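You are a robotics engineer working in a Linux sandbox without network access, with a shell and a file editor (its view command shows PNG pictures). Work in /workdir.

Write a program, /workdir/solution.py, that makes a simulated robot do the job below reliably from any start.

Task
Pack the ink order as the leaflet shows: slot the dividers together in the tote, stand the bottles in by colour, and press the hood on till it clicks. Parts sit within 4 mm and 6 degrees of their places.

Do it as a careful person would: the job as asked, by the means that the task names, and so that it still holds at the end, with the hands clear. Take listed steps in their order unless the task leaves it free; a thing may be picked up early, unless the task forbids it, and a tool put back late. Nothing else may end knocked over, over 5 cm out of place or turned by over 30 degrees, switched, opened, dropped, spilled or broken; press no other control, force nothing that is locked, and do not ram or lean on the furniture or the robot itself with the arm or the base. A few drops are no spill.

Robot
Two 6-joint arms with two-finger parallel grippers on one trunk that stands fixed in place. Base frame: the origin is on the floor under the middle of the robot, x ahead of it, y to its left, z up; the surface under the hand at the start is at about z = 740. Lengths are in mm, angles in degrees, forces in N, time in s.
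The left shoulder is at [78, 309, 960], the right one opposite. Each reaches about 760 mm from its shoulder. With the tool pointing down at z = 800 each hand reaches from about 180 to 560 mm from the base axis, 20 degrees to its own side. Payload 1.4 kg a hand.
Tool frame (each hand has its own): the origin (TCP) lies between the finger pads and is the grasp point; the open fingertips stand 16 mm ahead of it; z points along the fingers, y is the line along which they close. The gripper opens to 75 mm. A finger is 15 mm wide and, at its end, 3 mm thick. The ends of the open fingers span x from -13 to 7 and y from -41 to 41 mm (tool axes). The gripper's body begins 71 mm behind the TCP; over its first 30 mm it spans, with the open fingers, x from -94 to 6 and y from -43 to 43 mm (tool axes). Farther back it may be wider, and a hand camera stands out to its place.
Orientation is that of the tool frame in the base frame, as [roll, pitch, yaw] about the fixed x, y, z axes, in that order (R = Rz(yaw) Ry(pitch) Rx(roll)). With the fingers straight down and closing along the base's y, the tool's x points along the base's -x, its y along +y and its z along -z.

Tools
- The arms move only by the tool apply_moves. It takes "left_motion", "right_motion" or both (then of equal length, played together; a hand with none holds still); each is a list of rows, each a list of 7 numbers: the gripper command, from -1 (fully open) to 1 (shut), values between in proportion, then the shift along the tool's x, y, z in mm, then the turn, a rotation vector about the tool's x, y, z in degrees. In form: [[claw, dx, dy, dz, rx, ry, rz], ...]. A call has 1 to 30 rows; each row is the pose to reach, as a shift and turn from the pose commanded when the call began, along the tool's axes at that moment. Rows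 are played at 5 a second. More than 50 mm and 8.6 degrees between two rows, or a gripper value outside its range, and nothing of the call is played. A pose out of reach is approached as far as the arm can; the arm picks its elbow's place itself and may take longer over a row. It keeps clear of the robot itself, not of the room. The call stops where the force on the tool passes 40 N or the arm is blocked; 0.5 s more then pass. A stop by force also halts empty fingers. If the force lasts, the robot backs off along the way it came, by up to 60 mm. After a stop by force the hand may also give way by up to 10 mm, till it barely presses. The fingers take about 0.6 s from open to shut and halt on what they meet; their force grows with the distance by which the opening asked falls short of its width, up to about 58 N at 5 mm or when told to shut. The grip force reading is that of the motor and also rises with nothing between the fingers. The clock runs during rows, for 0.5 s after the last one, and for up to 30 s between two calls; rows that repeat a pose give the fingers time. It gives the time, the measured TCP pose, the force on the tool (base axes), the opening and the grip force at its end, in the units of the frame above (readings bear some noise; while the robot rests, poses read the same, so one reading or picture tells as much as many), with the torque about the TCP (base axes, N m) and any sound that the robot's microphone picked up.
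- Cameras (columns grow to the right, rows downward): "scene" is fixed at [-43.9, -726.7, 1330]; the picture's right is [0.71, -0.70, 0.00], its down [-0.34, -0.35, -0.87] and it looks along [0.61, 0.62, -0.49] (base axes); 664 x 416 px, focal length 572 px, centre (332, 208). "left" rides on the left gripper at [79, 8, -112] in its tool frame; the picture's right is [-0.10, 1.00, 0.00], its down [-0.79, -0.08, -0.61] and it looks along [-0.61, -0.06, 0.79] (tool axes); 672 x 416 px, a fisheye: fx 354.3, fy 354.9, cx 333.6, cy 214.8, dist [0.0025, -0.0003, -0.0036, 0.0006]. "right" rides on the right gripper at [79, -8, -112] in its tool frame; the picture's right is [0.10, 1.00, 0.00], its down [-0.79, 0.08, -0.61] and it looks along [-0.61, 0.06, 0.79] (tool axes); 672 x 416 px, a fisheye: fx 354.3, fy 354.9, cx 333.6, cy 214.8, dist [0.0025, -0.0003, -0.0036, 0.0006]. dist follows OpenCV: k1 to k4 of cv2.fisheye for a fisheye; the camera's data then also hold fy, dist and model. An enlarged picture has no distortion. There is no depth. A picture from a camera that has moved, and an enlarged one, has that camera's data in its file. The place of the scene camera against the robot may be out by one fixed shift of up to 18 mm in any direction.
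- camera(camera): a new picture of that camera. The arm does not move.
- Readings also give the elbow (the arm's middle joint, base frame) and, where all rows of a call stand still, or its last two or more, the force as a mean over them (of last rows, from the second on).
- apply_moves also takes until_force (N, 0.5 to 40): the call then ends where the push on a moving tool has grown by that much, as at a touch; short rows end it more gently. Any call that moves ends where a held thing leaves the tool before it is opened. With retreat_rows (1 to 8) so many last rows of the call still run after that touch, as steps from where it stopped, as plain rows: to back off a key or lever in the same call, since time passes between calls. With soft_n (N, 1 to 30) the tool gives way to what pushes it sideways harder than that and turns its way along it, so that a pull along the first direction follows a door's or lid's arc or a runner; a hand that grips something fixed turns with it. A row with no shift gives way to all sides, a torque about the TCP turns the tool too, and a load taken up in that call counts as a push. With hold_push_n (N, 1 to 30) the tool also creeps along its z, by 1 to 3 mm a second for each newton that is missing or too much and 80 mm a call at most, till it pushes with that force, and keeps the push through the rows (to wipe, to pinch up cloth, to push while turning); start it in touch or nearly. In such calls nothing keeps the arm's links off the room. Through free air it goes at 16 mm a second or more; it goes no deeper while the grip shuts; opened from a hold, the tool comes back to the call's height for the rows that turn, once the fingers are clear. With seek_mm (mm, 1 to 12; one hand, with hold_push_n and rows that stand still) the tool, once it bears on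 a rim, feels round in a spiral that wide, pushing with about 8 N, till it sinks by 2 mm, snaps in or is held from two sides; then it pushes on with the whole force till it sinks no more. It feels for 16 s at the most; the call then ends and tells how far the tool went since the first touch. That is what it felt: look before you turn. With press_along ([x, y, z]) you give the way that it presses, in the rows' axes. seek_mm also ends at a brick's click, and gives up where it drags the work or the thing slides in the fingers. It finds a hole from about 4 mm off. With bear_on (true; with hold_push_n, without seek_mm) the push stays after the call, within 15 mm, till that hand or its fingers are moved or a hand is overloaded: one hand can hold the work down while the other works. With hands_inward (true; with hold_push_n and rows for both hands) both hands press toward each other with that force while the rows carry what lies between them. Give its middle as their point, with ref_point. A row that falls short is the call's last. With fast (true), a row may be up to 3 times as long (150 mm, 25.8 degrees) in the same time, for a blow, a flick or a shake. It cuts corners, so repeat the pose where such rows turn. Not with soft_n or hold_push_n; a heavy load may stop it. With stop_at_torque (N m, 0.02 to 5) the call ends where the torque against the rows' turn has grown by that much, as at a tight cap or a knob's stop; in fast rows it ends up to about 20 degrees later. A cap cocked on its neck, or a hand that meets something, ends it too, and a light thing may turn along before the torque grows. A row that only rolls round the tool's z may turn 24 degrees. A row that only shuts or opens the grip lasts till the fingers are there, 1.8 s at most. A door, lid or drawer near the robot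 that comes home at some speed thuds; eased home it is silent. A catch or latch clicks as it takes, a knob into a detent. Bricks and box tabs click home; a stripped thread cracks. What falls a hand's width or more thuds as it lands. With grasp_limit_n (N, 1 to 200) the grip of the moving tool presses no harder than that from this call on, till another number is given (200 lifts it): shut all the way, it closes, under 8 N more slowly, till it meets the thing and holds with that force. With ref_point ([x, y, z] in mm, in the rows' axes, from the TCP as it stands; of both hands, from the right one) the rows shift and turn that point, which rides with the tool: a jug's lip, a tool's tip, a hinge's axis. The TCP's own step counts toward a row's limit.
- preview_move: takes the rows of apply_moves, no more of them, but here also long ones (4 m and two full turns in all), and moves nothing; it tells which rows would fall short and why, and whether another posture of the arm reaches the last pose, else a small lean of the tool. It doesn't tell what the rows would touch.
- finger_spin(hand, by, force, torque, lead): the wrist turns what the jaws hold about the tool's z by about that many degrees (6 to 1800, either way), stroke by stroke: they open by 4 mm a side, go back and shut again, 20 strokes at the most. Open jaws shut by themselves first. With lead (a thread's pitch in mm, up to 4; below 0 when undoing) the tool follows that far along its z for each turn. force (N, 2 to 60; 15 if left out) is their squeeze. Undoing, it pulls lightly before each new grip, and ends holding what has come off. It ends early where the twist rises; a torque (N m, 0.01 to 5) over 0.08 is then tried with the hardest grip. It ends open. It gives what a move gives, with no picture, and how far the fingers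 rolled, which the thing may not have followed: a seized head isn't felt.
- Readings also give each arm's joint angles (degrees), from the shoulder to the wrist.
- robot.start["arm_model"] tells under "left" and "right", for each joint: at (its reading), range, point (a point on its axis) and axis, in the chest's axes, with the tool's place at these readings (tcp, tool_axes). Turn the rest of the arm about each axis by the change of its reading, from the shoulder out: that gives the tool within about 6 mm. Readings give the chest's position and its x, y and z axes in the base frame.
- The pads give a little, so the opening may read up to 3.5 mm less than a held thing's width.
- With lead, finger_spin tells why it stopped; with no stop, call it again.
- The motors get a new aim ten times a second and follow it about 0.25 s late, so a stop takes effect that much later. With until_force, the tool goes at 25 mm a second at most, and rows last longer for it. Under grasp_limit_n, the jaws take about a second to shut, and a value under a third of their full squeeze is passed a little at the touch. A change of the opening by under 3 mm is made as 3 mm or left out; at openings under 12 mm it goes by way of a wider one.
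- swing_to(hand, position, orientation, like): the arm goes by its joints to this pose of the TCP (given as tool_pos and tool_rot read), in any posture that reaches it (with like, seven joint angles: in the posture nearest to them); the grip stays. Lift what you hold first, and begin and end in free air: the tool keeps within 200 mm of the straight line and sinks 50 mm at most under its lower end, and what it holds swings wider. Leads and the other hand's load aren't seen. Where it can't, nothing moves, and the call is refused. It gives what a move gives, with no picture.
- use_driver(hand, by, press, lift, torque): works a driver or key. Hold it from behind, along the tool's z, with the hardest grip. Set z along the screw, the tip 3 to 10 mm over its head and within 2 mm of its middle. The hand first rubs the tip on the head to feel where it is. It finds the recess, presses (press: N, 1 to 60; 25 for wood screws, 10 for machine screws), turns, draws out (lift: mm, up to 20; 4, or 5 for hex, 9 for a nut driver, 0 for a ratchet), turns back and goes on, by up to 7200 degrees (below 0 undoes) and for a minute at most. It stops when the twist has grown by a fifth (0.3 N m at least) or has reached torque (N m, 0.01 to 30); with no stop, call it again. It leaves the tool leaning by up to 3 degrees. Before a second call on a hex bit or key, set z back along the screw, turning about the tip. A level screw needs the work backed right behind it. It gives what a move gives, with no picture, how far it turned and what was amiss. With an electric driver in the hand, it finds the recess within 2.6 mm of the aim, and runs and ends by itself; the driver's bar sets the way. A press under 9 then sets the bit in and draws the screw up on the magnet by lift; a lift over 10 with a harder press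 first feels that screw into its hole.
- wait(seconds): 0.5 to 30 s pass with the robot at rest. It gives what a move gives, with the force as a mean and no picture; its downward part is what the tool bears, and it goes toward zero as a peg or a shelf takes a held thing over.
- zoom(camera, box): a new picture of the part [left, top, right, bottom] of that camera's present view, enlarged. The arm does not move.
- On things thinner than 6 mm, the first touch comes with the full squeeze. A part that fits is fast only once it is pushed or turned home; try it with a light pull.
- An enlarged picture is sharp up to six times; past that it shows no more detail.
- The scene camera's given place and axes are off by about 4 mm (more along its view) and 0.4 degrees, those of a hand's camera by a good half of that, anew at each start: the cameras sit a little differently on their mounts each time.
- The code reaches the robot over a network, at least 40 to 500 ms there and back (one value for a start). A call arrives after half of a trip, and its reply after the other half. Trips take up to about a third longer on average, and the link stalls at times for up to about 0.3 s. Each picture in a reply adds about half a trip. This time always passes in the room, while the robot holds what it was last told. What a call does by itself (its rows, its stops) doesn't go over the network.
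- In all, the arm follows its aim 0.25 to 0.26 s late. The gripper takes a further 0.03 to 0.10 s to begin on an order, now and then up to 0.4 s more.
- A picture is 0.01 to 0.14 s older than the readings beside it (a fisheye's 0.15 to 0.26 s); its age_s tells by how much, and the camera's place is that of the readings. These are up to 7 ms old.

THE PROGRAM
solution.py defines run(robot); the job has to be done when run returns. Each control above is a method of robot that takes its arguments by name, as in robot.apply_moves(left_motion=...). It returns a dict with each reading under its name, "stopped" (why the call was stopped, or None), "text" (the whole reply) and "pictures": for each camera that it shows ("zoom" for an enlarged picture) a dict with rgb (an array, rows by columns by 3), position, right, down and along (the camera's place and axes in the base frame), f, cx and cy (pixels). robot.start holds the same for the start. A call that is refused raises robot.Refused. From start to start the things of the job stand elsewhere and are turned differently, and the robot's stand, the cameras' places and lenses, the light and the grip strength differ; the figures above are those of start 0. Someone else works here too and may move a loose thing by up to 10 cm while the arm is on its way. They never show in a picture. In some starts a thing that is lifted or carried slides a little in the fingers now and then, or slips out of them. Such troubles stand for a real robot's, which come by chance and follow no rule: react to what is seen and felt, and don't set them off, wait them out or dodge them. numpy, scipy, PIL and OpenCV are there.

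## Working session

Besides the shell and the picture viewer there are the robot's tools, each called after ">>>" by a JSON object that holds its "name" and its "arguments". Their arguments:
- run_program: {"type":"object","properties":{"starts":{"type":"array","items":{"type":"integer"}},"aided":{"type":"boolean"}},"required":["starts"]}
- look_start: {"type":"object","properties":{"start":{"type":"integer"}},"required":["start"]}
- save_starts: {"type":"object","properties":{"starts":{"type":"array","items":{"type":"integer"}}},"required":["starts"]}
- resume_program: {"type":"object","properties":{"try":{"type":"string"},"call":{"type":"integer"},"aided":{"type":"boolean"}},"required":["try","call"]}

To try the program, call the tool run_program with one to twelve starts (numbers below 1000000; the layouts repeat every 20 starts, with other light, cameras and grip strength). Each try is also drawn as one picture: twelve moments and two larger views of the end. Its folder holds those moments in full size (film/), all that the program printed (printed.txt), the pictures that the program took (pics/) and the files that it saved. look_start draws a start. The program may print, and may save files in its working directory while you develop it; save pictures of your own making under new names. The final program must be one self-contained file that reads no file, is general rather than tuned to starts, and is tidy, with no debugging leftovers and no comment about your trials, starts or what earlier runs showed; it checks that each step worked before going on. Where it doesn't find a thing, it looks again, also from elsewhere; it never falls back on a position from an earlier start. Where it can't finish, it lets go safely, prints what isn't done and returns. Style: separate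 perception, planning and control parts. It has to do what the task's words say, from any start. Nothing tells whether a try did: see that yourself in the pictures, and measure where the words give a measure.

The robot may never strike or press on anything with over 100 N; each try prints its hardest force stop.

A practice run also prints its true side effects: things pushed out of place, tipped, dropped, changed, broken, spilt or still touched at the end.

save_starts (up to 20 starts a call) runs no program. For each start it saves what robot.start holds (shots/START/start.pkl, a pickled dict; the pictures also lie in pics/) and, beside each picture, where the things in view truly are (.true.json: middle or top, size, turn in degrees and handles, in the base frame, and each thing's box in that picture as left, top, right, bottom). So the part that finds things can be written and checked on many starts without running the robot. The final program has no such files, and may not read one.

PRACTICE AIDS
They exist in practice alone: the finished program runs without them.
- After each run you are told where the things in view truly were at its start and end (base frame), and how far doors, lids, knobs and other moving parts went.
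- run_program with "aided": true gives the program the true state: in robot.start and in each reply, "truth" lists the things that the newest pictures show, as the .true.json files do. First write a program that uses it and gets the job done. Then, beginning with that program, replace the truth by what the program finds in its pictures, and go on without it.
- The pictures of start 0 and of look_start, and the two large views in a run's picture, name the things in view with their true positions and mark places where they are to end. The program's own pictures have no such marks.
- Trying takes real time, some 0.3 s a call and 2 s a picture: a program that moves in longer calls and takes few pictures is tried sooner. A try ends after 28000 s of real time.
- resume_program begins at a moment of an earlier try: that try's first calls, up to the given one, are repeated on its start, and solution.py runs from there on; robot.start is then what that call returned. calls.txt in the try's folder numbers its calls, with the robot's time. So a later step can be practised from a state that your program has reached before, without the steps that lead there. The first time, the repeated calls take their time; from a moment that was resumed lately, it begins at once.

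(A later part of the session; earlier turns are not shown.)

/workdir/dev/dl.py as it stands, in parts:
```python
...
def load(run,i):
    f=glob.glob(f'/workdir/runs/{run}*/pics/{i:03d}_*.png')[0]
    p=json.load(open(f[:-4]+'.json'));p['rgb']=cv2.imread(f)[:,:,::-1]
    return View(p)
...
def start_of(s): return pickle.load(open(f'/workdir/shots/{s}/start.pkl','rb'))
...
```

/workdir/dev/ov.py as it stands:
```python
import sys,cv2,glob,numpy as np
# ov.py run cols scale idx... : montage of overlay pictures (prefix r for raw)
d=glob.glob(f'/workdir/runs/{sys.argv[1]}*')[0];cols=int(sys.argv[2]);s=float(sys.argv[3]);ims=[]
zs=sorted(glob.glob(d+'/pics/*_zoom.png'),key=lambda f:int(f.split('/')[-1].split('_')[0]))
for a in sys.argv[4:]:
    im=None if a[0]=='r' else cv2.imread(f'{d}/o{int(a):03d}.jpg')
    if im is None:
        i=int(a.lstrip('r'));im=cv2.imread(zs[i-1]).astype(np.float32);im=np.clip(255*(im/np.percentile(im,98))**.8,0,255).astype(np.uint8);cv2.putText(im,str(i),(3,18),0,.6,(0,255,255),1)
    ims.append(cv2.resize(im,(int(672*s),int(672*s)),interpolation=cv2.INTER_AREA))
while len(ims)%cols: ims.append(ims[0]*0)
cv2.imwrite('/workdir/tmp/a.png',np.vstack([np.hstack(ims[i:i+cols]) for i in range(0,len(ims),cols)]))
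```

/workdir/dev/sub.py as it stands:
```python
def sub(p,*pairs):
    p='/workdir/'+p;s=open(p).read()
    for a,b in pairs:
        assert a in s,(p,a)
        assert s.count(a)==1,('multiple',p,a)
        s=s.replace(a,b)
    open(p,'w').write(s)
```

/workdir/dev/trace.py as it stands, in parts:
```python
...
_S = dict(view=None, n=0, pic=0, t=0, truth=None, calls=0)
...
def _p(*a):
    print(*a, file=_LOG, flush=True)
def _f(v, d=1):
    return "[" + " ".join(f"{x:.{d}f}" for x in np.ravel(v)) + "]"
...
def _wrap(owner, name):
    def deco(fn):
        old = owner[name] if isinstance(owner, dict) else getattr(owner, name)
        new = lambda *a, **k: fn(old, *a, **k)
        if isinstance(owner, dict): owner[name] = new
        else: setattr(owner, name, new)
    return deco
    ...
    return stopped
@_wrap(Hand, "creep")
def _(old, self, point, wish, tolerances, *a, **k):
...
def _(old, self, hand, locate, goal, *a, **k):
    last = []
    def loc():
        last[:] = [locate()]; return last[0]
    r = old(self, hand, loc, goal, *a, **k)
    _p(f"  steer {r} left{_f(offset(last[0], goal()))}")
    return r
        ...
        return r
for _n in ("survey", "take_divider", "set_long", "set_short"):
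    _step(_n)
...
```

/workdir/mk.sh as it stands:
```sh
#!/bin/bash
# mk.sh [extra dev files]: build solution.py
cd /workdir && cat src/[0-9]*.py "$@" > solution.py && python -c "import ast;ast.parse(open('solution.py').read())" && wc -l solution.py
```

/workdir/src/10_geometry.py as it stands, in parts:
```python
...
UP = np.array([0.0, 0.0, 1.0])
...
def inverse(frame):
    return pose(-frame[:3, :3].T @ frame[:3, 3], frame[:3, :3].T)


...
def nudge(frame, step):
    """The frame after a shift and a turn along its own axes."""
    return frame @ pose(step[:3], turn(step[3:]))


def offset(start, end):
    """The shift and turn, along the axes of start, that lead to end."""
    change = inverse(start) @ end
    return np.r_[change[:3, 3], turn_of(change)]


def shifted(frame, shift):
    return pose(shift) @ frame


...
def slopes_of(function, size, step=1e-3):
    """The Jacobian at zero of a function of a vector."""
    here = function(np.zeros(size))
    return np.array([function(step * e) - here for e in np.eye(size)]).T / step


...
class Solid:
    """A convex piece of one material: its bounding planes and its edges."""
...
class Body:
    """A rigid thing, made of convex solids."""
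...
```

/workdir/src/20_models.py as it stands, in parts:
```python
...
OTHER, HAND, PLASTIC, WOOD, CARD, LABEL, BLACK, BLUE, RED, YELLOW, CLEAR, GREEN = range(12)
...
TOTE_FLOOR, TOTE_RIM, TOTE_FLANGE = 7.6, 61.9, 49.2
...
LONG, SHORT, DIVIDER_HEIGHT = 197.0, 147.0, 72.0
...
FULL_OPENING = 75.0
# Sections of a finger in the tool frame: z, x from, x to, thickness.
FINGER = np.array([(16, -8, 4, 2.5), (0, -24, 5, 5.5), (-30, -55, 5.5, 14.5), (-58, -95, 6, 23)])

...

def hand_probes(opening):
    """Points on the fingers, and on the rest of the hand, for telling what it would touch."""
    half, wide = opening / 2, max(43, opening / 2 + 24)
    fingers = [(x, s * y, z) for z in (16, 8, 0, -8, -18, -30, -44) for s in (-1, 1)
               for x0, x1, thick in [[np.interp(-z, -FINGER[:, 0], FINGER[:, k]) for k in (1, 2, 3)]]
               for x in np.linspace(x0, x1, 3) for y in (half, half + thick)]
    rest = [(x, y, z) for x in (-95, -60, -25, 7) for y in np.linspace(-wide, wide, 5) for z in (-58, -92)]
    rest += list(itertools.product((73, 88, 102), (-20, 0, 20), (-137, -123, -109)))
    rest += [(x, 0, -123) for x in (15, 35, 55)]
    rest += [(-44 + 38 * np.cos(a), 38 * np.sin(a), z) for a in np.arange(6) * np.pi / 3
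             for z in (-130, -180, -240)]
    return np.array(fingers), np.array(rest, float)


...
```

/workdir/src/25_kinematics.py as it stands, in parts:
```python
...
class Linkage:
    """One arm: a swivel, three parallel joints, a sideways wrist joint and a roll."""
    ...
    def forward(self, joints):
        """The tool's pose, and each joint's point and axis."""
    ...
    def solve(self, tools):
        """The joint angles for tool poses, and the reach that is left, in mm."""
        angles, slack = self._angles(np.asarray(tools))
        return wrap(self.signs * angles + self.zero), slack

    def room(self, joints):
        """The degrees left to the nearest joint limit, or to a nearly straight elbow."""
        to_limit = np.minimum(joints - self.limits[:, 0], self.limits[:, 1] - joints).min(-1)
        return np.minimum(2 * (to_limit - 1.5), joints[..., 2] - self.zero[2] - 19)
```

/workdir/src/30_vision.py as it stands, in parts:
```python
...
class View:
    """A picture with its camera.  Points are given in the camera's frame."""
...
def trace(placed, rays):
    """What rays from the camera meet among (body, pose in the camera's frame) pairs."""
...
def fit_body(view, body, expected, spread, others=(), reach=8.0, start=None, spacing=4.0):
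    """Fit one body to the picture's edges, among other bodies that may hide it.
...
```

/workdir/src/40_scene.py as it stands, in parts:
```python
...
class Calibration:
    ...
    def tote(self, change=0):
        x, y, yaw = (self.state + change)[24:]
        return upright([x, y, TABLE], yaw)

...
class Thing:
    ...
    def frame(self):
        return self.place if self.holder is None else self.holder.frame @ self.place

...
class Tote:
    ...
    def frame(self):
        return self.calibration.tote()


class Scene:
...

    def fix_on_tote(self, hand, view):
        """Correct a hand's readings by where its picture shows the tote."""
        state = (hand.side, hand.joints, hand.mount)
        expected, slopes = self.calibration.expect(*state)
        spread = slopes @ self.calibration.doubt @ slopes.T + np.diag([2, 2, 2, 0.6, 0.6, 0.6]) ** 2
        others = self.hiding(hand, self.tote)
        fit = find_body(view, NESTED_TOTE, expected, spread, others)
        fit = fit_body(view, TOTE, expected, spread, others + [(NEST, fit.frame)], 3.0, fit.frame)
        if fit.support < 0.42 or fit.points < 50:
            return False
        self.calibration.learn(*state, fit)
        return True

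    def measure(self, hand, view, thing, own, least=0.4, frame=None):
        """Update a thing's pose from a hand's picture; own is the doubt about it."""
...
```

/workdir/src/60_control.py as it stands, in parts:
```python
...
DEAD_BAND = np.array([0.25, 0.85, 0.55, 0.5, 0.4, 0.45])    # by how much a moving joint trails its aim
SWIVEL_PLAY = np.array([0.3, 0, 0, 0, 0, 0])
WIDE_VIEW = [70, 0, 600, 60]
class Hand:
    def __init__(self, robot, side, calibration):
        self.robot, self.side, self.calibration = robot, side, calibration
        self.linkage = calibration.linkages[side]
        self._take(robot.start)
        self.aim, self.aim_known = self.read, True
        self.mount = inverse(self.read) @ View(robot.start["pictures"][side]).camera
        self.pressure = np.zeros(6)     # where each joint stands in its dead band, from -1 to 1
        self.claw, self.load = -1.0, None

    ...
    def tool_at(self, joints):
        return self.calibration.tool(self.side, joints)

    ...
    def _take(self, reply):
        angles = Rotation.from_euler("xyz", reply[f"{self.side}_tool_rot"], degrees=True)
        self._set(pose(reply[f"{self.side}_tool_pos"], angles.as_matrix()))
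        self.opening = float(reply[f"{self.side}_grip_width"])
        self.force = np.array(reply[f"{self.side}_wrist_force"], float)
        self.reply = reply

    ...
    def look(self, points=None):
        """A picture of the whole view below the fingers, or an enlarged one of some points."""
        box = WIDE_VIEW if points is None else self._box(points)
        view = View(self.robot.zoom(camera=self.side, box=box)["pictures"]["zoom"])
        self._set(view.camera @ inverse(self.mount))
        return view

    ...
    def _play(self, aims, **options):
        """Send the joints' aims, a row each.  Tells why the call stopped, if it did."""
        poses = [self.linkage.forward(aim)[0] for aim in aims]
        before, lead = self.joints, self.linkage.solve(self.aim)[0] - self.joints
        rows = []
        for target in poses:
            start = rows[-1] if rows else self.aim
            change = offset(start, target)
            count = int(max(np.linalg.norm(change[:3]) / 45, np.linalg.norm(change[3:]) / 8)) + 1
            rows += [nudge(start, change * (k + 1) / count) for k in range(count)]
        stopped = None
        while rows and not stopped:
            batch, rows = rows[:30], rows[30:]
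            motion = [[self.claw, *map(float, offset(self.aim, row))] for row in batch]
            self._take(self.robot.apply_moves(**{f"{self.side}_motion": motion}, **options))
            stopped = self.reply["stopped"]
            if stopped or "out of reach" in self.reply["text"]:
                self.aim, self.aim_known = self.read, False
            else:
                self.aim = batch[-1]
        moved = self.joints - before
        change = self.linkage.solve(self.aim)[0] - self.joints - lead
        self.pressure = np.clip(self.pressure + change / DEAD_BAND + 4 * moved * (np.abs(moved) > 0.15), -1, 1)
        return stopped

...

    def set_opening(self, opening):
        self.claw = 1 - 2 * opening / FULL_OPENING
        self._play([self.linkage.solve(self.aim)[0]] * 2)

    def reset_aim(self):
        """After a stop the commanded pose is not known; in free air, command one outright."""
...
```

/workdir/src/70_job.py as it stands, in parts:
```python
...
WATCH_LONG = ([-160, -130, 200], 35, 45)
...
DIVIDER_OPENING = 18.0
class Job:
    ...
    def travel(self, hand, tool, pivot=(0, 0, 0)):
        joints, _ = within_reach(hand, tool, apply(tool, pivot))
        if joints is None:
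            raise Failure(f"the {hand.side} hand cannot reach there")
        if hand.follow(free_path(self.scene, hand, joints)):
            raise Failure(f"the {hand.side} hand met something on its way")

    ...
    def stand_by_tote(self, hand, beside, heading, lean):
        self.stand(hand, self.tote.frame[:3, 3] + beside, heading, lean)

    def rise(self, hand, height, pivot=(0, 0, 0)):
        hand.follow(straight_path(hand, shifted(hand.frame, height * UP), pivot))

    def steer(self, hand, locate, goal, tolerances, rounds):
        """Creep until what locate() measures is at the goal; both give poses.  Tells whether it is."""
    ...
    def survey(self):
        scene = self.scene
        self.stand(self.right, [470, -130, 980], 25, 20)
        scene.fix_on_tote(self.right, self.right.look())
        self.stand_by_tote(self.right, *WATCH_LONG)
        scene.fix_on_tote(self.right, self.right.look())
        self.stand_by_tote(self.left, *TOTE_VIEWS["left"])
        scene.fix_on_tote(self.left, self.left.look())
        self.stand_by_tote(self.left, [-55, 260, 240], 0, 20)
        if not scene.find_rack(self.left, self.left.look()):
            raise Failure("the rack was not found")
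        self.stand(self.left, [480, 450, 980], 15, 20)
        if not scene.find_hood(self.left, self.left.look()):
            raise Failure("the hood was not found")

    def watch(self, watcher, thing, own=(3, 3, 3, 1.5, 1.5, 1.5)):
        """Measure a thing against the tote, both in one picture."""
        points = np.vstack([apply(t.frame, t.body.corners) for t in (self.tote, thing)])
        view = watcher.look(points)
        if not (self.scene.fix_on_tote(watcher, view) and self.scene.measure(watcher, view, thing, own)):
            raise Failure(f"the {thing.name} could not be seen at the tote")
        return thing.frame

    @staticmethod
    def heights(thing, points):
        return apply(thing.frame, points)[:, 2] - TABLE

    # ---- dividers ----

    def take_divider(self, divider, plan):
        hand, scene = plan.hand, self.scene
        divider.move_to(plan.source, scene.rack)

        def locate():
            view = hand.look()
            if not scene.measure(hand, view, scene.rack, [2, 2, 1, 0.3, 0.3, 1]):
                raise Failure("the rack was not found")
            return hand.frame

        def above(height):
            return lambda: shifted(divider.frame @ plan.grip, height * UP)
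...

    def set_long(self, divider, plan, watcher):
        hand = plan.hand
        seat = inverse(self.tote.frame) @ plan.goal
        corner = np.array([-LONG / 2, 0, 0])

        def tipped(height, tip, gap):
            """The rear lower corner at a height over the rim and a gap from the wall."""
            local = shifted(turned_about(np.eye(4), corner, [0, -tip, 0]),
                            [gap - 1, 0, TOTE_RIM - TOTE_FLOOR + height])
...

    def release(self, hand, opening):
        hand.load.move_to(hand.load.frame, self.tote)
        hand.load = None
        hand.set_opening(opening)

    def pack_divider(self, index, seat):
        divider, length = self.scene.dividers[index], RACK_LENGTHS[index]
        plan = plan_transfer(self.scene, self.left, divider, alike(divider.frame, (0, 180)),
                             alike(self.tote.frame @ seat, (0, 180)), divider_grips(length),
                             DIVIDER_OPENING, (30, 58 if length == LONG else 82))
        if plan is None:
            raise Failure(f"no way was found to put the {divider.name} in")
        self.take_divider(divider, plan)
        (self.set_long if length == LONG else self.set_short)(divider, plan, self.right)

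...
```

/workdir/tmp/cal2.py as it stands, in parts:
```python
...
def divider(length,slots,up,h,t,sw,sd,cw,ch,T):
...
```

View /workdir/tmp/a.png

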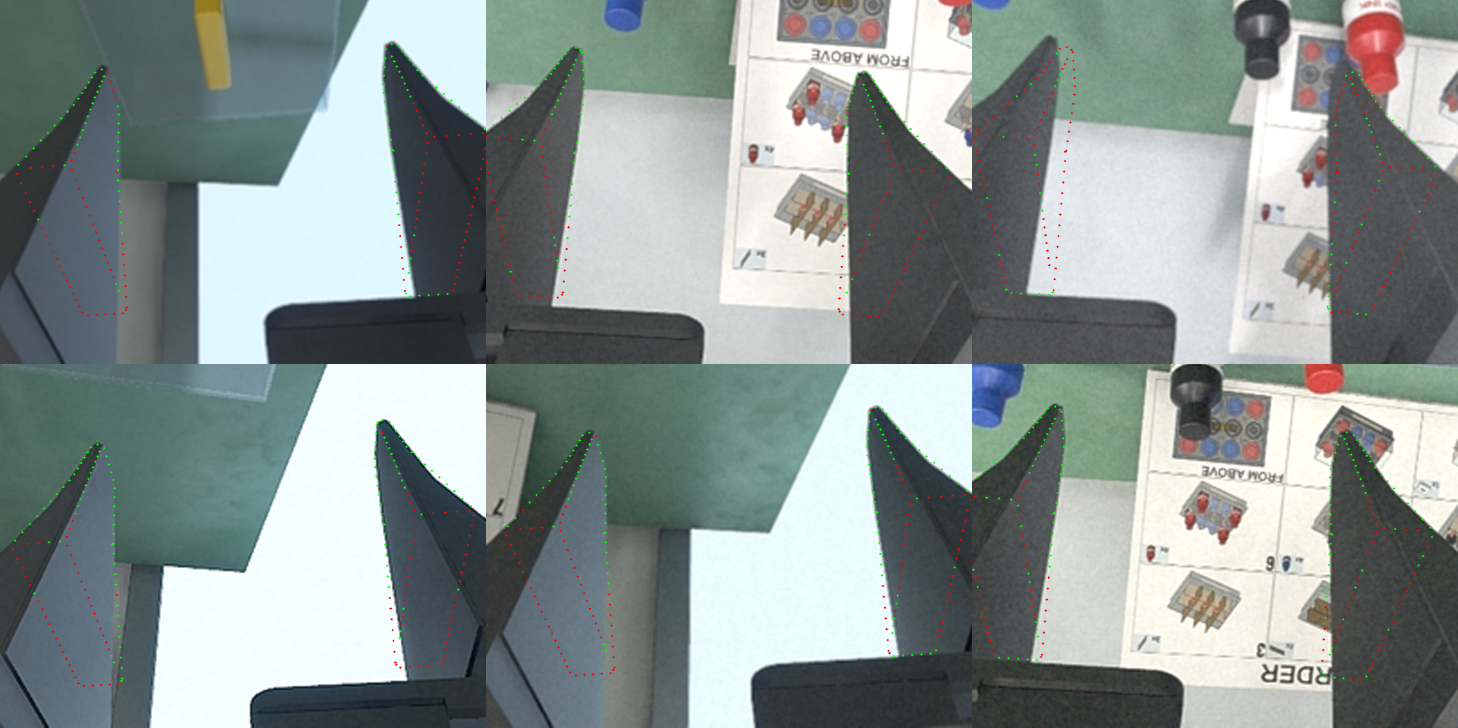

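```bash
cd /workdir && python - <<'E'
import sys;sys.path.insert(0,'dev')
from sub import sub
sub('src/20_models.py',
('[(16, -8, 4, 2.5), (0, -24, 5, 5.5), (-30, -55, 5.5, 14.5), (-58, -95, 6, 23)]','[(16, -8.9, 4.9, 2.9), (0, -19.6, 5.6, 4.4), (-30, -55, 5.5, 14.2), (-58, -95, 6, 23)]'),
('''def hand_probes(''','''def fingertips_body():
    """The ends of the fully open fingers, for finding them in the hand's own picture."""
    return Body([Solid([(x, s * y, z) for z, x0, x1, thick in FINGER[:2] for x in (x0, x1)
                        for y in (FULL_OPENING / 2, FULL_OPENING / 2 + thick)], CLEAR) for s in (-1, 1)])


def hand_probes('''))
sub('src/40_scene.py',
('''    def fix_on_tote(self''','''    @staticmethod
    def fix_on_fingers(hand, view):
        """Correct the camera's place on a hand by where its picture shows the open fingers."""
        stated, body = inverse(hand.stated_mount), fingertips_body()
        fits = [fit_body(view, body, stated, [2, 2, 1.2, 0.1, 0.1, 0.1], reach=4.0, spacing=2.0,
                         start=nudge(stated, [x, y, 0, 0, 0, 0]))
                for x, y in itertools.product((-2.5, 0, 2.5), (-3, 0, 3))]
        hand.mount = inverse(max(fits, key=lambda fit: fit.support).frame)

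    def fix_on_tote(self'''))
s=open('src/60_control.py').read()
a=s.index('        moved = self.joints - before');b=s.index('    def set_opening')
s=s[:a]+'''        swivel = self.joints[0] - before[0]
        self.play = np.clip(self.play + swivel, -SWIVEL_PLAY / 2, SWIVEL_PLAY / 2)
        return stopped

    def follow(self, path, **options):
        """Go through these joint angles, with each aim led by the joint's dead band."""
        aims, last, lead = [], self.joints, np.zeros(6)
        for joints in path:
            lead = np.clip(lead + (joints - last) / 0.15, -1, 1)
            aims.append(joints + lead * DEAD_BAND)
            last = joints
        return self._play(aims + aims[-1:], **options)

    def creep(self, point, wish, tolerances):
        """A small shift and turn, along the axes of point (a pose that rides with the tool).

        Every joint that moves adds some error, so only those move that bring the point
        closest to the wish, measured in tolerances.  Tells whether any did.
        """
        rider = inverse(self.frame) @ point
        slopes = slopes_of(lambda change: offset(point, self.tool_at(self.joints + change) @ rider), 6)
        slopes, wish = slopes / np.c_[tolerances], np.asarray(wish) / tolerances
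        scatter = np.sum(slopes ** 2, 0) * JOINT_SCATTER ** 2
        best = (np.inf, None)
        for chosen in itertools.product((0, 1), repeat=6):
            used = slopes * chosen
            change = np.linalg.solve(used.T @ used + 0.02 * np.eye(6), used.T @ wish)
            cost = np.sum((used @ change - wish) ** 2) + scatter @ chosen + 0.02 * change @ change
            if cost < best[0] and self.linkage.room(self.joints + change) > -6:
                best = (cost, change)
        change = best[1]
        if change is None or not change.any():
            return False
        start = self.joints + np.sign(change) * DEAD_BAND
        start[0] += (np.sign(change[0]) * SWIVEL_PLAY / 2 - self.play) * (change[0] != 0)
        count = int(np.abs(change).max()) + 1
        self._play([start + change * min(k, count) / count for k in range(1, count + 2)])
        return True

    def press(self, force, seek=None, seconds=2.0):
        """Push straight down with a force; with seek, feel round so far for the way in."""
        options = {"seek_mm": seek} if seek else {}
        self._take(self.robot.apply_moves(
            **{f"{self.side}_motion": [[self.claw] + [0] * 6] * int(5 * seconds)}, **options,
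            hold_push_n=force, press_along=(-self.frame[2, :3]).tolist()))
        self.aim, self.aim_known = self.read, False

'''+s[b:]
open('src/60_control.py','w').write(s)
sub('src/60_control.py',
('SWIVEL_PLAY = np.array([0.3, 0, 0, 0, 0, 0])','JOINT_SCATTER = np.array([0.12, 0.2, 0.25, 0.2, 0.15, 0.15])  # how far from its goal it comes to rest\nSWIVEL_PLAY = 0.3'),
('''        self.mount = inverse(self.read) @ View(robot.start["pictures"][side]).camera
        self.pressure = np.zeros(6)     # where each joint stands in its dead band, from -1 to 1
''','''        self.mount = self.stated_mount = inverse(self.read) @ View(robot.start["pictures"][side]).camera
        self.play = 0.0                 # where the first joint stands in its play
'''),
('view.camera @ inverse(self.mount))','view.camera @ inverse(self.stated_mount))'),
('''        before, lead = self.joints, self.linkage.solve(self.aim)[0] - self.joints
        rows = []''','''        before, rows = self.joints, []'''))
s=open('src/70_job.py').read()
a=s.index('    def set_long');b=s.index('    def release')
s=s[:a]+'''    def set_divider(self, divider, plan, watcher, depth):
        hand = plan.hand
        seat = inverse(self.tote.frame) @ plan.goal

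        def above(height):
            return lambda: shifted(self.tote.frame @ seat, height * UP)

        def locate():
            return self.watch(watcher, divider)

        self.travel(hand, above(depth + 22)() @ inverse(divider.place))
        self.scene.fix_on_tote(hand, hand.look())
        self.steer(hand, locate, above(depth + 6), [1.5, 1.5, 3, 2, 1.5, 1], 2)
        for _ in range(3):
            hand.press(10, 5)
            if self.steer(hand, locate, above(0), [4, 4, 2, 4, 2, 4], 0):
                break
        self.release(hand, DIVIDER_OPENING)
        self.rise(hand, 45)
        hand.reset_aim()
        locate()

'''+s[b:]
open('src/70_job.py','w').write(s)
sub('src/70_job.py',
('(self.set_long if length == LONG else self.set_short)(divider, plan, self.right)','self.set_divider(divider, plan, self.right, TOTE_RIM - TOTE_FLOOR if length == LONG else DIVIDER_HEIGHT)'),
('''        scene.fix_on_tote(self.right, self.right.look())
        self.stand_by_tote(self.right, *WATCH_LONG)''','''        view = self.right.look()
        scene.fix_on_fingers(self.right, view)
        scene.fix_on_tote(self.right, view)
        self.stand_by_tote(self.right, *WATCH_LONG)'''),
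('''        scene.fix_on_tote(self.left, self.left.look())
        self.stand_by_tote(self.left, [-55''','''        view = self.left.look()
        scene.fix_on_fingers(self.left, view)
        scene.fix_on_tote(self.left, view)
        self.stand_by_tote(self.left, [-55'''),
('scene.measure(watcher, view, thing, own)','scene.measure(watcher, view, thing, own, 0.25)'))
sub('dev/trace.py',('"set_long", "set_short"','"set_divider"'),
('''@_wrap(Hand, "creep")''','''@_wrap(Hand, "press")
def _(old, self, *a, **k):
    before, t = self.frame, _S["t"]; r = old(self, *a, **k)
    _p(f"   press{a} c{_S['calls']} {_S['t'] - t:.1f}s moved{_f(self.frame[:3, 3] - before[:3, 3])} F{_f(self.force, 0)}", self.reply["stopped"], "|", " ".join(l for l in self.reply["text"].split("\\n") if not l.startswith(("left_", "right_", "chest", "t:")))[:420])
    return r
@_wrap(Hand, "creep")'''),
('''        if prev''' if False else '''    _p(f"  steer {r}''','''    _p(f"  steer {r}'''))
E
./mk.sh dev/trace.py
```

```text
1427 solution.py
```

>>> {"name": "run_program", "arguments": {"starts": [1,2,14]}}

```text
start 1: the program ran to its end; ended at 276 s after 111 calls; force stops 0; side effects: none; picture: runs/013_start1/film.png
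truly, at the start (base frame, mm): short divider middle [526.0, 156.0, 782.0], turned 7.0 degrees; short divider middle [522.0, 194.0, 782.0], turned 7.0 degrees; short divider middle [517.0, 232.0, 782.0], turned 7.0 degrees; long divider middle [512.0, 269.0, 782.0], turned 7.0 degrees; long divider middle [507.0, 307.0, 782.0], turned 7.0 degrees; red ink bottle middle [511.0, -264.0, 791.0], turned -87.0 degrees; blue ink bottle middle [328.0, -131.0, 791.0], turned -31.0 degrees; blue ink bottle middle [435.0, -421.0, 791.0], turned -42.0 degrees; red ink bottle middle [613.0, -183.0, 791.0], turned -4.0 degrees; black ink bottle middle [421.0, -195.0, 791.0], turned -31.0 degrees; black ink bottle middle [515.0, -343.0, 791.0], turned 25.0 degrees; black ink bottle middle [380.0, -303.0, 791.0], turned 77.0 degrees; black ink bottle middle [594.0, -266.0, 791.0], turned 82.0 degrees; red ink bottle middle [512.0, -438.0, 791.0], turned 112.0 degrees; blue ink bottle middle [666.0, -398.0, 791.0], turned 96.0 degrees; blue ink bottle middle [521.0, -197.0, 791.0], turned 145.0 degrees
truly, at the end (base frame, mm): short divider middle [536.0, -61.0, 784.0], turned -1.0 degrees; short divider middle [536.0, -12.0, 784.0], turned -1.0 degrees; short divider middle [516.0, 235.0, 782.0], turned 7.0 degrees; long divider middle [561.0, -12.0, 784.0], turned -90.0 degrees; long divider middle [511.0, -11.0, 784.0], turned -90.0 degrees; red ink bottle middle [511.0, -264.0, 791.0], turned -87.0 degrees; blue ink bottle middle [328.0, -131.0, 791.0], turned -31.0 degrees; blue ink bottle middle [435.0, -421.0, 791.0], turned -42.0 degrees; red ink bottle middle [613.0, -183.0, 791.0], turned -4.0 degrees; black ink bottle middle [421.0, -195.0, 791.0], turned -31.0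 degrees; black ink bottle middle [515.0, -343.0, 791.0], turned 25.0 degrees; black ink bottle middle [380.0, -303.0, 791.0], turned 77.0 degrees; black ink bottle middle [594.0, -266.0, 791.0], turned 82.0 degrees; red ink bottle middle [512.0, -438.0, 791.0], turned 112.0 degrees; blue ink bottle middle [666.0, -398.0, 791.0], turned 96.0 degrees; blue ink bottle middle [521.0, -197.0, 791.0], turned 145.0 degrees
Not finished: the short divider could not be seen at the tote
calls 113 t 276.2 cpu 17

start 2: the program ran to its end; ended at 146 s after 60 calls; force stops 0; side effects: none; picture: runs/013_start2/film.png
truly, at the start (base frame, mm): short divider middle [525.0, 161.0, 782.0], turned -2.0 degrees; short divider middle [526.0, 199.0, 782.0], turned -2.0 degrees; short divider middle [527.0, 237.0, 782.0], turned -2.0 degrees; long divider middle [528.0, 275.0, 782.0], turned -2.0 degrees; long divider middle [529.0, 313.0, 782.0], turned -2.0 degrees; red ink bottle middle [515.0, -264.0, 791.0], turned -90.0 degrees; blue ink bottle middle [335.0, -121.0, 791.0], turned -94.0 degrees; blue ink bottle middle [341.0, -345.0, 791.0], turned -48.0 degrees; red ink bottle middle [594.0, -191.0, 791.0], turned -17.0 degrees; black ink bottle middle [344.0, -187.0, 791.0], turned -13.0 degrees; black ink bottle middle [385.0, -263.0, 791.0], turned 24.0 degrees; black ink bottle middle [420.0, -379.0, 791.0], turned 40.0 degrees; black ink bottle middle [598.0, -260.0, 791.0], turned 83.0 degrees; red ink bottle middle [495.0, -414.0, 791.0], turned 110.0 degrees; blue ink bottle middle [691.0, -286.0, 791.0], turned 92.0 degrees; blue ink bottle middle [508.0, -200.0, 791.0], turned 111.0 degrees
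truly, at the end (base frame, mm): short divider middle [525.0, 161.0, 782.0], turned -2.0 degrees; short divider middle [526.0, 199.0, 782.0], turned -2.0 degrees; short divider middle [527.0, 237.0, 782.0], turned -2.0 degrees; long divider middle [559.0, -12.0, 784.0], turned -90.0 degrees; long divider middle [492.0, -11.0, 784.0], turned -106.0 degrees; red ink bottle middle [515.0, -264.0, 791.0], turned -90.0 degrees; blue ink bottle middle [335.0, -121.0, 791.0], turned -94.0 degrees; blue ink bottle middle [341.0, -345.0, 791.0], turned -48.0 degrees; red ink bottle middle [594.0, -191.0, 791.0], turned -17.0 degrees; black ink bottle middle [344.0, -187.0, 791.0], turned -13.0 degrees; black ink bottle middle [385.0, -263.0, 791.0], turned 24.0 degrees; black ink bottle middle [420.0, -379.0, 791.0], turned 40.0 degrees; black ink bottle middle [598.0, -260.0, 791.0], turned 83.0 degrees; red ink bottle middle [495.0, -414.0, 791.0], turned 110.0 degrees; blue ink bottle middle [691.0, -286.0, 791.0], turned 92.0 degrees; blue ink bottle middle [508.0, -200.0, 791.0], turned 111.0 degrees
Not finished: the long divider could not be seen at the tote
calls 62 t 145.5 cpu 9

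start 14: the program ran to its end; ended at 296 s after 138 calls; force stops 0; side effects: ink cross2 is still touched; picture: runs/013_start14/film.png
truly, at the start (base frame, mm): short divider middle [469.0, 214.0, 782.0], turned 4.0 degrees; short divider middle [466.0, 252.0, 782.0], turned 4.0 degrees; short divider middle [463.0, 290.0, 782.0], turned 4.0 degrees; long divider middle [461.0, 328.0, 782.0], turned 4.0 degrees; long divider middle [458.0, 366.0, 782.0], turned 4.0 degrees; red ink bottle middle [500.0, -212.0, 791.0], turned -92.0 degrees; blue ink bottle middle [382.0, -143.0, 791.0], turned -44.0 degrees; blue ink bottle middle [346.0, -314.0, 791.0], turned -11.0 degrees; red ink bottle middle [589.0, -140.0, 791.0], turned -24.0 degrees; black ink bottle middle [370.0, -219.0, 791.0], turned 7.0 degrees; black ink bottle middle [519.0, -282.0, 791.0], turned 23.0 degrees; black ink bottle middle [424.0, -305.0, 791.0], turned 45.0 degrees; black ink bottle middle [590.0, -214.0, 791.0], turned 71.0 degrees; red ink bottle middle [522.0, -381.0, 791.0], turned 95.0 degrees; blue ink bottle middle [706.0, -340.0, 791.0], turned 130.0 degrees; blue ink bottle middle [477.0, -136.0, 791.0], turned 148.0 degrees
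truly, at the end (base frame, mm): short divider middle [538.0, -11.0, 825.0], turned 0.0 degrees; short divider middle [541.0, 39.0, 826.0], turned 0.0 degrees; short divider middle [560.0, 89.0, 832.0], turned 1.0 degrees; long divider middle [561.0, 39.0, 784.0], turned -90.0 degrees; long divider middle [511.0, 38.0, 784.0], turned -90.0 degrees; red ink bottle middle [500.0, -212.0, 791.0], turned -92.0 degrees; blue ink bottle middle [382.0, -143.0, 791.0], turned -44.0 degrees; blue ink bottle middle [346.0, -314.0, 791.0], turned -11.0 degrees; red ink bottle middle [589.0, -140.0, 791.0], turned -24.0 degrees; black ink bottle middle [370.0, -219.0, 791.0], turned 7.0 degrees; black ink bottle middle [519.0, -282.0, 791.0], turned 23.0 degrees; black ink bottle middle [424.0, -305.0, 791.0], turned 45.0 degrees; black ink bottle middle [590.0, -214.0, 791.0], turned 71.0 degrees; red ink bottle middle [522.0, -381.0, 791.0], turned 95.0 degrees; blue ink bottle middle [706.0, -340.0, 791.0], turned 130.0 degrees; blue ink bottle middle [477.0, -136.0, 791.0], turned 148.0 degrees
Not finished: the short divider could not be seen at the tote
calls 140 t 295.7 cpu 22
```

```bash
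cd /workdir && for s in 14 2; do awk '/^== set_divider [ls]/{f=1} /take_divider/{f=0} f' runs/013_start$s/log.txt | grep -e steer -e press -e "==" | cut -c1-330 | head -24; echo; done
```

```text
== set_divider long divider call 23 t 37
  steer False left[1.6 4.1 6.8 1.2 -0.3 0.2]
   press(10, 5) c31 10.5s moved[2.2 -2.8 -57.5] F[-2 2 5] None | left joints allow a turn about the tool's z of: [50.0, -40.0] the left tool went since the first touch: [4.7, -2.7, -53.7]
  steer True left[-0.9 0.3 -0.2 1.3 -0.0 -0.0]
== set_divider done: long divider in tote frame [24.6 -1.0 7.9 0.0 -0.0 -90.0] base [560.3 40.8 747.9]
== set_divider long divider call 47 t 78
  steer False left[2.2 3.7 5.7 2.2 -0.8 0.2]
   press(10, 5) c55 7.7s moved[0.7 -2.7 -54.7] F[-2 1 0] stopped in row 10 (left hand): it sank and bears again, or is held from two sides; the commanded pose is now the measured one | left joints allow a turn about the tool's z of: [60.0, -180.0] the left tool went since the first touch: [-1.3, 0.5, -7.1] stopped in row 10 (lef
  steer True left[-0.6 0.5 -1.6 1.4 -0.1 0.0]
== set_divider done: long divider in tote frame [-25.4 -0.8 7.9 0.1 -0.2 -90.1] base [510.4 39.7 747.9]
== set_divider short divider call 73 t 121
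  steer False left[2.6 -2.5 5.1 -1.5 -1.7 -0.2]
   press(10, 5) c81 10.6s moved[8.1 -5.7 -25.6] F[0 0 1] stopped in row 10 (left hand): it sank and bears again, or is held from two sides; the commanded pose is now the measured one | left joints allow a turn about the tool's z of: [160.0, -80.0] the left tool went since the first touch: [0.5, -1.5, -4.7] stopped in row 10 (lef
  steer False left[-17.1 -2.9 -47.5 -3.4 4.8 0.2]
   press(10, 5) c83 17.9s moved[0.8 -2.9 -4.0] F[-1 2 8] None | left joints allow a turn about the tool's z of: [160.0, -80.0] the left tool went since the first touch: [1.3, -0.9, -1.1]
  steer False left[-20.3 -3.6 -45.8 -4.3 6.0 0.2]
   press(10, 5) c85 17.2s moved[-0.7 -2.0 -0.2] F[0 2 8] None | left joints allow a turn about the tool's z of: [90.0, -70.0] the left tool went since the first touch: [0.2, -0.5, -0.4]
  steer False left[-21.9 -4.0 -45.2 -4.8 6.7 0.1]
== set_divider done: short divider in tote frame [14.1 -50.0 52.0 4.5 -9.1 -0.3] base [549.1 -6.6 792.0]
== set_divider short divider call 101 t 196
  steer True left[1.4 -0.1 2.2 0.8 -0.9 0.1]
   press(10, 5) c109 19.5s moved[9.1 -0.0 -9.6] F[-4 1 8] None | left joints allow a turn about the tool's z of: [160.0, -80.0] the left tool went since the first touch: [1.5, 1.8, -1.0]
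  steer False left[-18.9 12.6 -72.2 4.7 4.7 0.8]
   press(10, 5) c111 17.2s moved[1.0 1.9 -0.3] F[-4 -0 9] None | left joints allow a turn about the tool's z of: [160.0, -80.0] the left tool went since the first touch: [0.9, 1.7, -0.3]

== set_divider long divider call 23 t 46
  steer False left[0.7 1.2 1.2 -2.0 0.9 -0.3]
   press(10, 5) c31 13.7s moved[3.5 -5.2 -58.3] F[-4 1 4] None | left joints allow a turn about the tool's z of: [50.0, -20.0] the left tool went since the first touch: [3.4, -2.0, -20.7]
  steer True left[-1.2 -0.1 -0.8 -0.2 0.4 0.2]
== set_divider done: long divider in tote frame [25.4 -0.7 7.7 0.4 -0.4 -90.0] base [555.5 -11.9 747.7]
== set_divider long divider call 47 t 98
  steer True left[-0.9 -0.2 2.5 -0.3 -0.1 -0.0]
   press(10, 5) c53 6.9s moved[4.8 -1.1 -25.1] F[0 0 -0] stopped in row 10 (left hand): it sank and bears again, or is held from two sides; the commanded pose is now the measured one | left joints allow a turn about the tool's z of: [50.0, -180.0] the left tool went since the first touch: [4.1, 3.2, -19.6] stopped in row 10 (lef
  steer False left[-17.4 -7.2 -35.1 -1.0 10.5 1.3]
   press(10, 5) c55 6.1s moved[4.0 3.2 -13.3] F[-0 0 0] stopped in row 10 (left hand): it sank and bears again, or is held from two sides; the commanded pose is now the measured one | left joints allow a turn about the tool's z of: [50.0, -180.0] the left tool went since the first touch: [3.4, 2.6, -11.8] stopped in row 10 (left
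  steer False left[-21.5 -10.3 -23.4 -1.1 17.1 2.8]
   press(10, 5) c57 18.7s moved[1.7 -2.1 -2.8] F[2 -1 9] None | left joints allow a turn about the tool's z of: [50.0, -180.0] the left tool went since the first touch: [1.7, -1.6, -0.7]
  steer False left[-22.9 -18.4 -21.4 -4.9 16.9 0.1]
```

```bash
cd /workdir && export OMP_NUM_THREADS=1 && cat > tmp/k2.py <<'E'
import sys;sys.path.insert(0,'dev')
from dl import *
L=Linkage(start_of(1),'left')
for f in sorted(glob.glob('runs/01[12]*/ev.pkl')):
    A=[];b=[]
    for e in pickle.load(open(f,'rb')):
        if e[0]!='play' or e[1]!='left' or e[5][2]-L.zero[2]<30: continue
        q=e[5];T,P,X=L.forward(q);J=np.vstack([np.cross(X,T[:3,3]-P).T/1000,X.T])
        A.append((np.linalg.inv(J.T)*np.radians(e[4][-1]-q))[:3]);b.append(-e[7])
    A=np.vstack(A);b=np.concatenate(b);k=np.linalg.lstsq(A,b,rcond=None)[0];print(f,len(b),k.round(0),'res',(A@k-b).std().round(2),b.std().round(2))
E
python tmp/k2.py; awk '/^== set_divider [ls]/{f=1} /take_divider/{f=0} f' runs/013_start14/log.txt | grep -e play -e creep -e "fit div" | cut -c1-150 | head -26
```

```text
runs/012_start1/ev.pkl 96 [ 56.   7.  -3.  10. -39.  -5.] res 1.95 2.15
runs/012_start14/ev.pkl 225 [24. 21.  5. 17.  7. 12.] res 1.24 1.63
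runs/012_start2/ev.pkl 63 [ -4.  10.   5. -10.  38.   9.] res 1.28 1.48
runs/012_start5/ev.pkl 207 [ 7. 11.  6.  5. 15. -7.] res 0.88 1.07
    play left c24 t43 n30 dq[23.57 52.33 -97.75 66.81 -32.73 -66.00] lag[0.25 0.21 -0.50 -0.03 -0.56 -0.38] b21 z140.8 F[-2 1 -1] w2.1 
      fit div s0.82 n176 d[0.5 -0.9 0.1 0.7 -0.1 -0.0] 0.0s
    play left c27 t45 n3 dq[0.88 1.00 -0.12 -1.14 -0.10 0.81] lag[0.34 1.19 0.12 -0.23 0.10 0.10] b21 z135.3 F[-1 -0 1] w2.1 
   creep wish[8.8 -4.0 -11.9 -0.5 -0.2 -0.6] got[9.3 -1.6 -7.6 -0.2 -0.2 -0.2] 
      fit div s0.82 n187 d[-1.0 1.5 0.4 0.4 0.1 0.0] 0.0s
    play left c29 t47 n2 dq[-0.07 0.35 1.41 0.26 -0.40 -0.64] lag[0.07 -0.35 -0.00 -0.26 -0.49 -0.24] b22 z125.1 F[3 -0 1] w2.1 
   creep wish[0.5 -4.0 -4.7 -0.6 -0.1 -0.4] got[-2.3 -8.0 -10.3 -1.7 0.4 -0.6] 
      fit div s0.82 n188 d[1.2 -0.2 -1.0 -0.2 -0.1 -0.0] 0.0s
      fit div s0.69 n163 d[-0.7 1.6 3.9 -0.2 0.0 0.1] 0.0s
    play left c33 t59 n2 dq[-0.01 1.34 0.42 -1.50 -0.12 -0.07] lag[0.01 -1.34 -0.42 1.50 0.12 0.07] b34 z54.2 F[1 -0 0] w18.1 
    play left c34 t61 n6 dq[0.02 -1.13 -5.50 6.13 0.01 -0.04] lag[-0.01 -1.08 -2.64 3.33 -0.03 0.05] b29 z88.4 F[-2 1 -0] w18.1 
      fit div s0.69 n174 d[0.1 -0.2 0.1 1.3 -0.0 -0.0] 0.0s
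    play left c48 t85 n30 dq[37.80 32.15 -64.71 42.44 -15.41 -55.46] lag[0.20 1.05 -0.25 0.43 -0.50 -0.50] b36 z148.8 F[1 -1 1] w2.1 
      fit div s0.80 n175 d[0.1 0.2 -0.4 0.1 0.0 0.0] 0.0s
    play left c51 t87 n4 dq[-0.09 2.10 -0.02 -0.48 -0.48 0.02] lag[0.09 1.04 0.02 -0.33 -0.51 -0.02] b36 z132.3 F[-0 0 0] w2.1 
   creep wish[0.4 -4.8 -19.7 -0.8 -0.1 0.0] got[-0.1 -3.0 -17.7 -1.7 0.3 0.0] 
      fit div s0.78 n180 d[0.8 0.6 0.3 0.0 -0.1 -0.2] 0.0s
    play left c53 t88 n2 dq[0.00 -0.00 1.50 -0.25 -0.07 0.10] lag[-0.00 0.00 -0.53 0.25 -0.53 -0.10] b37 z125.4 F[2 -1 1] w2.1 
   creep wish[-0.3 -2.4 -2.4 0.9 -0.4 0.2] got[-2.7 -5.9 -7.2 -1.2 0.5 0.1] 
      fit div s0.75 n195 d[0.2 -0.2 -0.8 -0.1 -0.1 -0.1] 0.0s
      fit div s0.73 n129 d[-0.6 2.4 1.3 0.4 -0.1 0.3] 0.0s
    play left c57 t98 n2 dq[-0.01 -0.01 -0.01 -0.12 -0.03 0.04] lag[0.01 0.01 0.01 0.12 0.03 -0.04] b47 z70.9 F[-2 1 -1] w18.1 
    play left c58 t100 n6 dq[-0.04 -0.93 -7.36 8.53 -0.04 -0.12] lag[0.05 -1.67 -0.20 0.73 0.02 0.12] b39 z110.6 F[-0 -1 -1] w18.1 
      fit div s0.73 n180 d[0.1 0.1 -1.3 1.6 -0.1 -0.1] 0.0s
    play right c61 t104 n13 dq[-27.48 13.05 -20.19 17.78 -35.69 -37.24] lag[-0.26 0.31 -0.90 0.36 -0.86 -0.53] b90 z228.4 F[-2 0 -1] w75.0 
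    play left c74 t126 n24 dq[22.83 38.50 -80.06 44.77 9.02 17.17] lag[0.34 1.34 -0.92 1.03 0.49 0.28] b22 z167.6 F[-1 1 -0] w2.1 
```

```bash
cd /workdir && tail -12 runs/013_start1/log.txt | cut -c1-120; ls runs/013_start1/o*.jpg | tail -1; sed -i "s/glob.glob(f'\/workdir\/runs\/{sys.argv\[1\]}\*')\[0\]/'\/workdir\/runs\/'+sys.argv[1]/" dev/ov.py; n=$(ls runs/013_start1/o*.jpg | tail -1 | grep -o '[0-9]*.jpg' | cut -c1-3); n=$((10#$n)); python dev/ov.py 013_start1 3 0.75 $((n-2)) $((n-1)) $n
```

```text
      fit div s0.34 n57 d[3.1 -1.7 9.5 -1.8 0.0 -2.8] 0.3s
  steer False left[6.8 -8.3 -27.7 -0.7 -9.9 3.9]
   press(10, 5) c108 17.7s moved[4.3 -1.5 14.0] F[-4 -1 10] None | left hand out of reach, approached as far as the arm 
    look right pic48 f967
      fit tote s0.53 n941 d[-0.3 -0.1 1.7 -0.1 1.7 0.1] 0.1s
      fit div s0.72 n61 d[-3.7 -4.0 -9.6 0.4 -1.8 2.4] 0.1s
  steer False left[3.9 0.6 -33.1 1.3 -6.0 1.8]
    play left c110 t274 n2 dq[-0.59 0.12 2.74 -5.02 -0.13 -0.03] lag[0.59 -0.12 -2.74 5.02 0.13 0.03] b21 z94.8 F[-2 1 3
    play left c111 t275 n6 dq[-0.48 -3.50 4.00 -4.47 1.34 -0.04] lag[0.54 -1.70 -5.55 7.82 -1.09 -0.00] b25 z113.0 F[2 -
    look right pic49 f970
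      fit tote s0.55 n868 d[1.0 1.8 -4.2 0.1 -2.2 0.2] 0.1s
      fit div s0.18 n58 d[-2.6 -0.0 -1.9 -0.1 -0.6 0.6] 0.4s
runs/013_start1/o049.jpg
```

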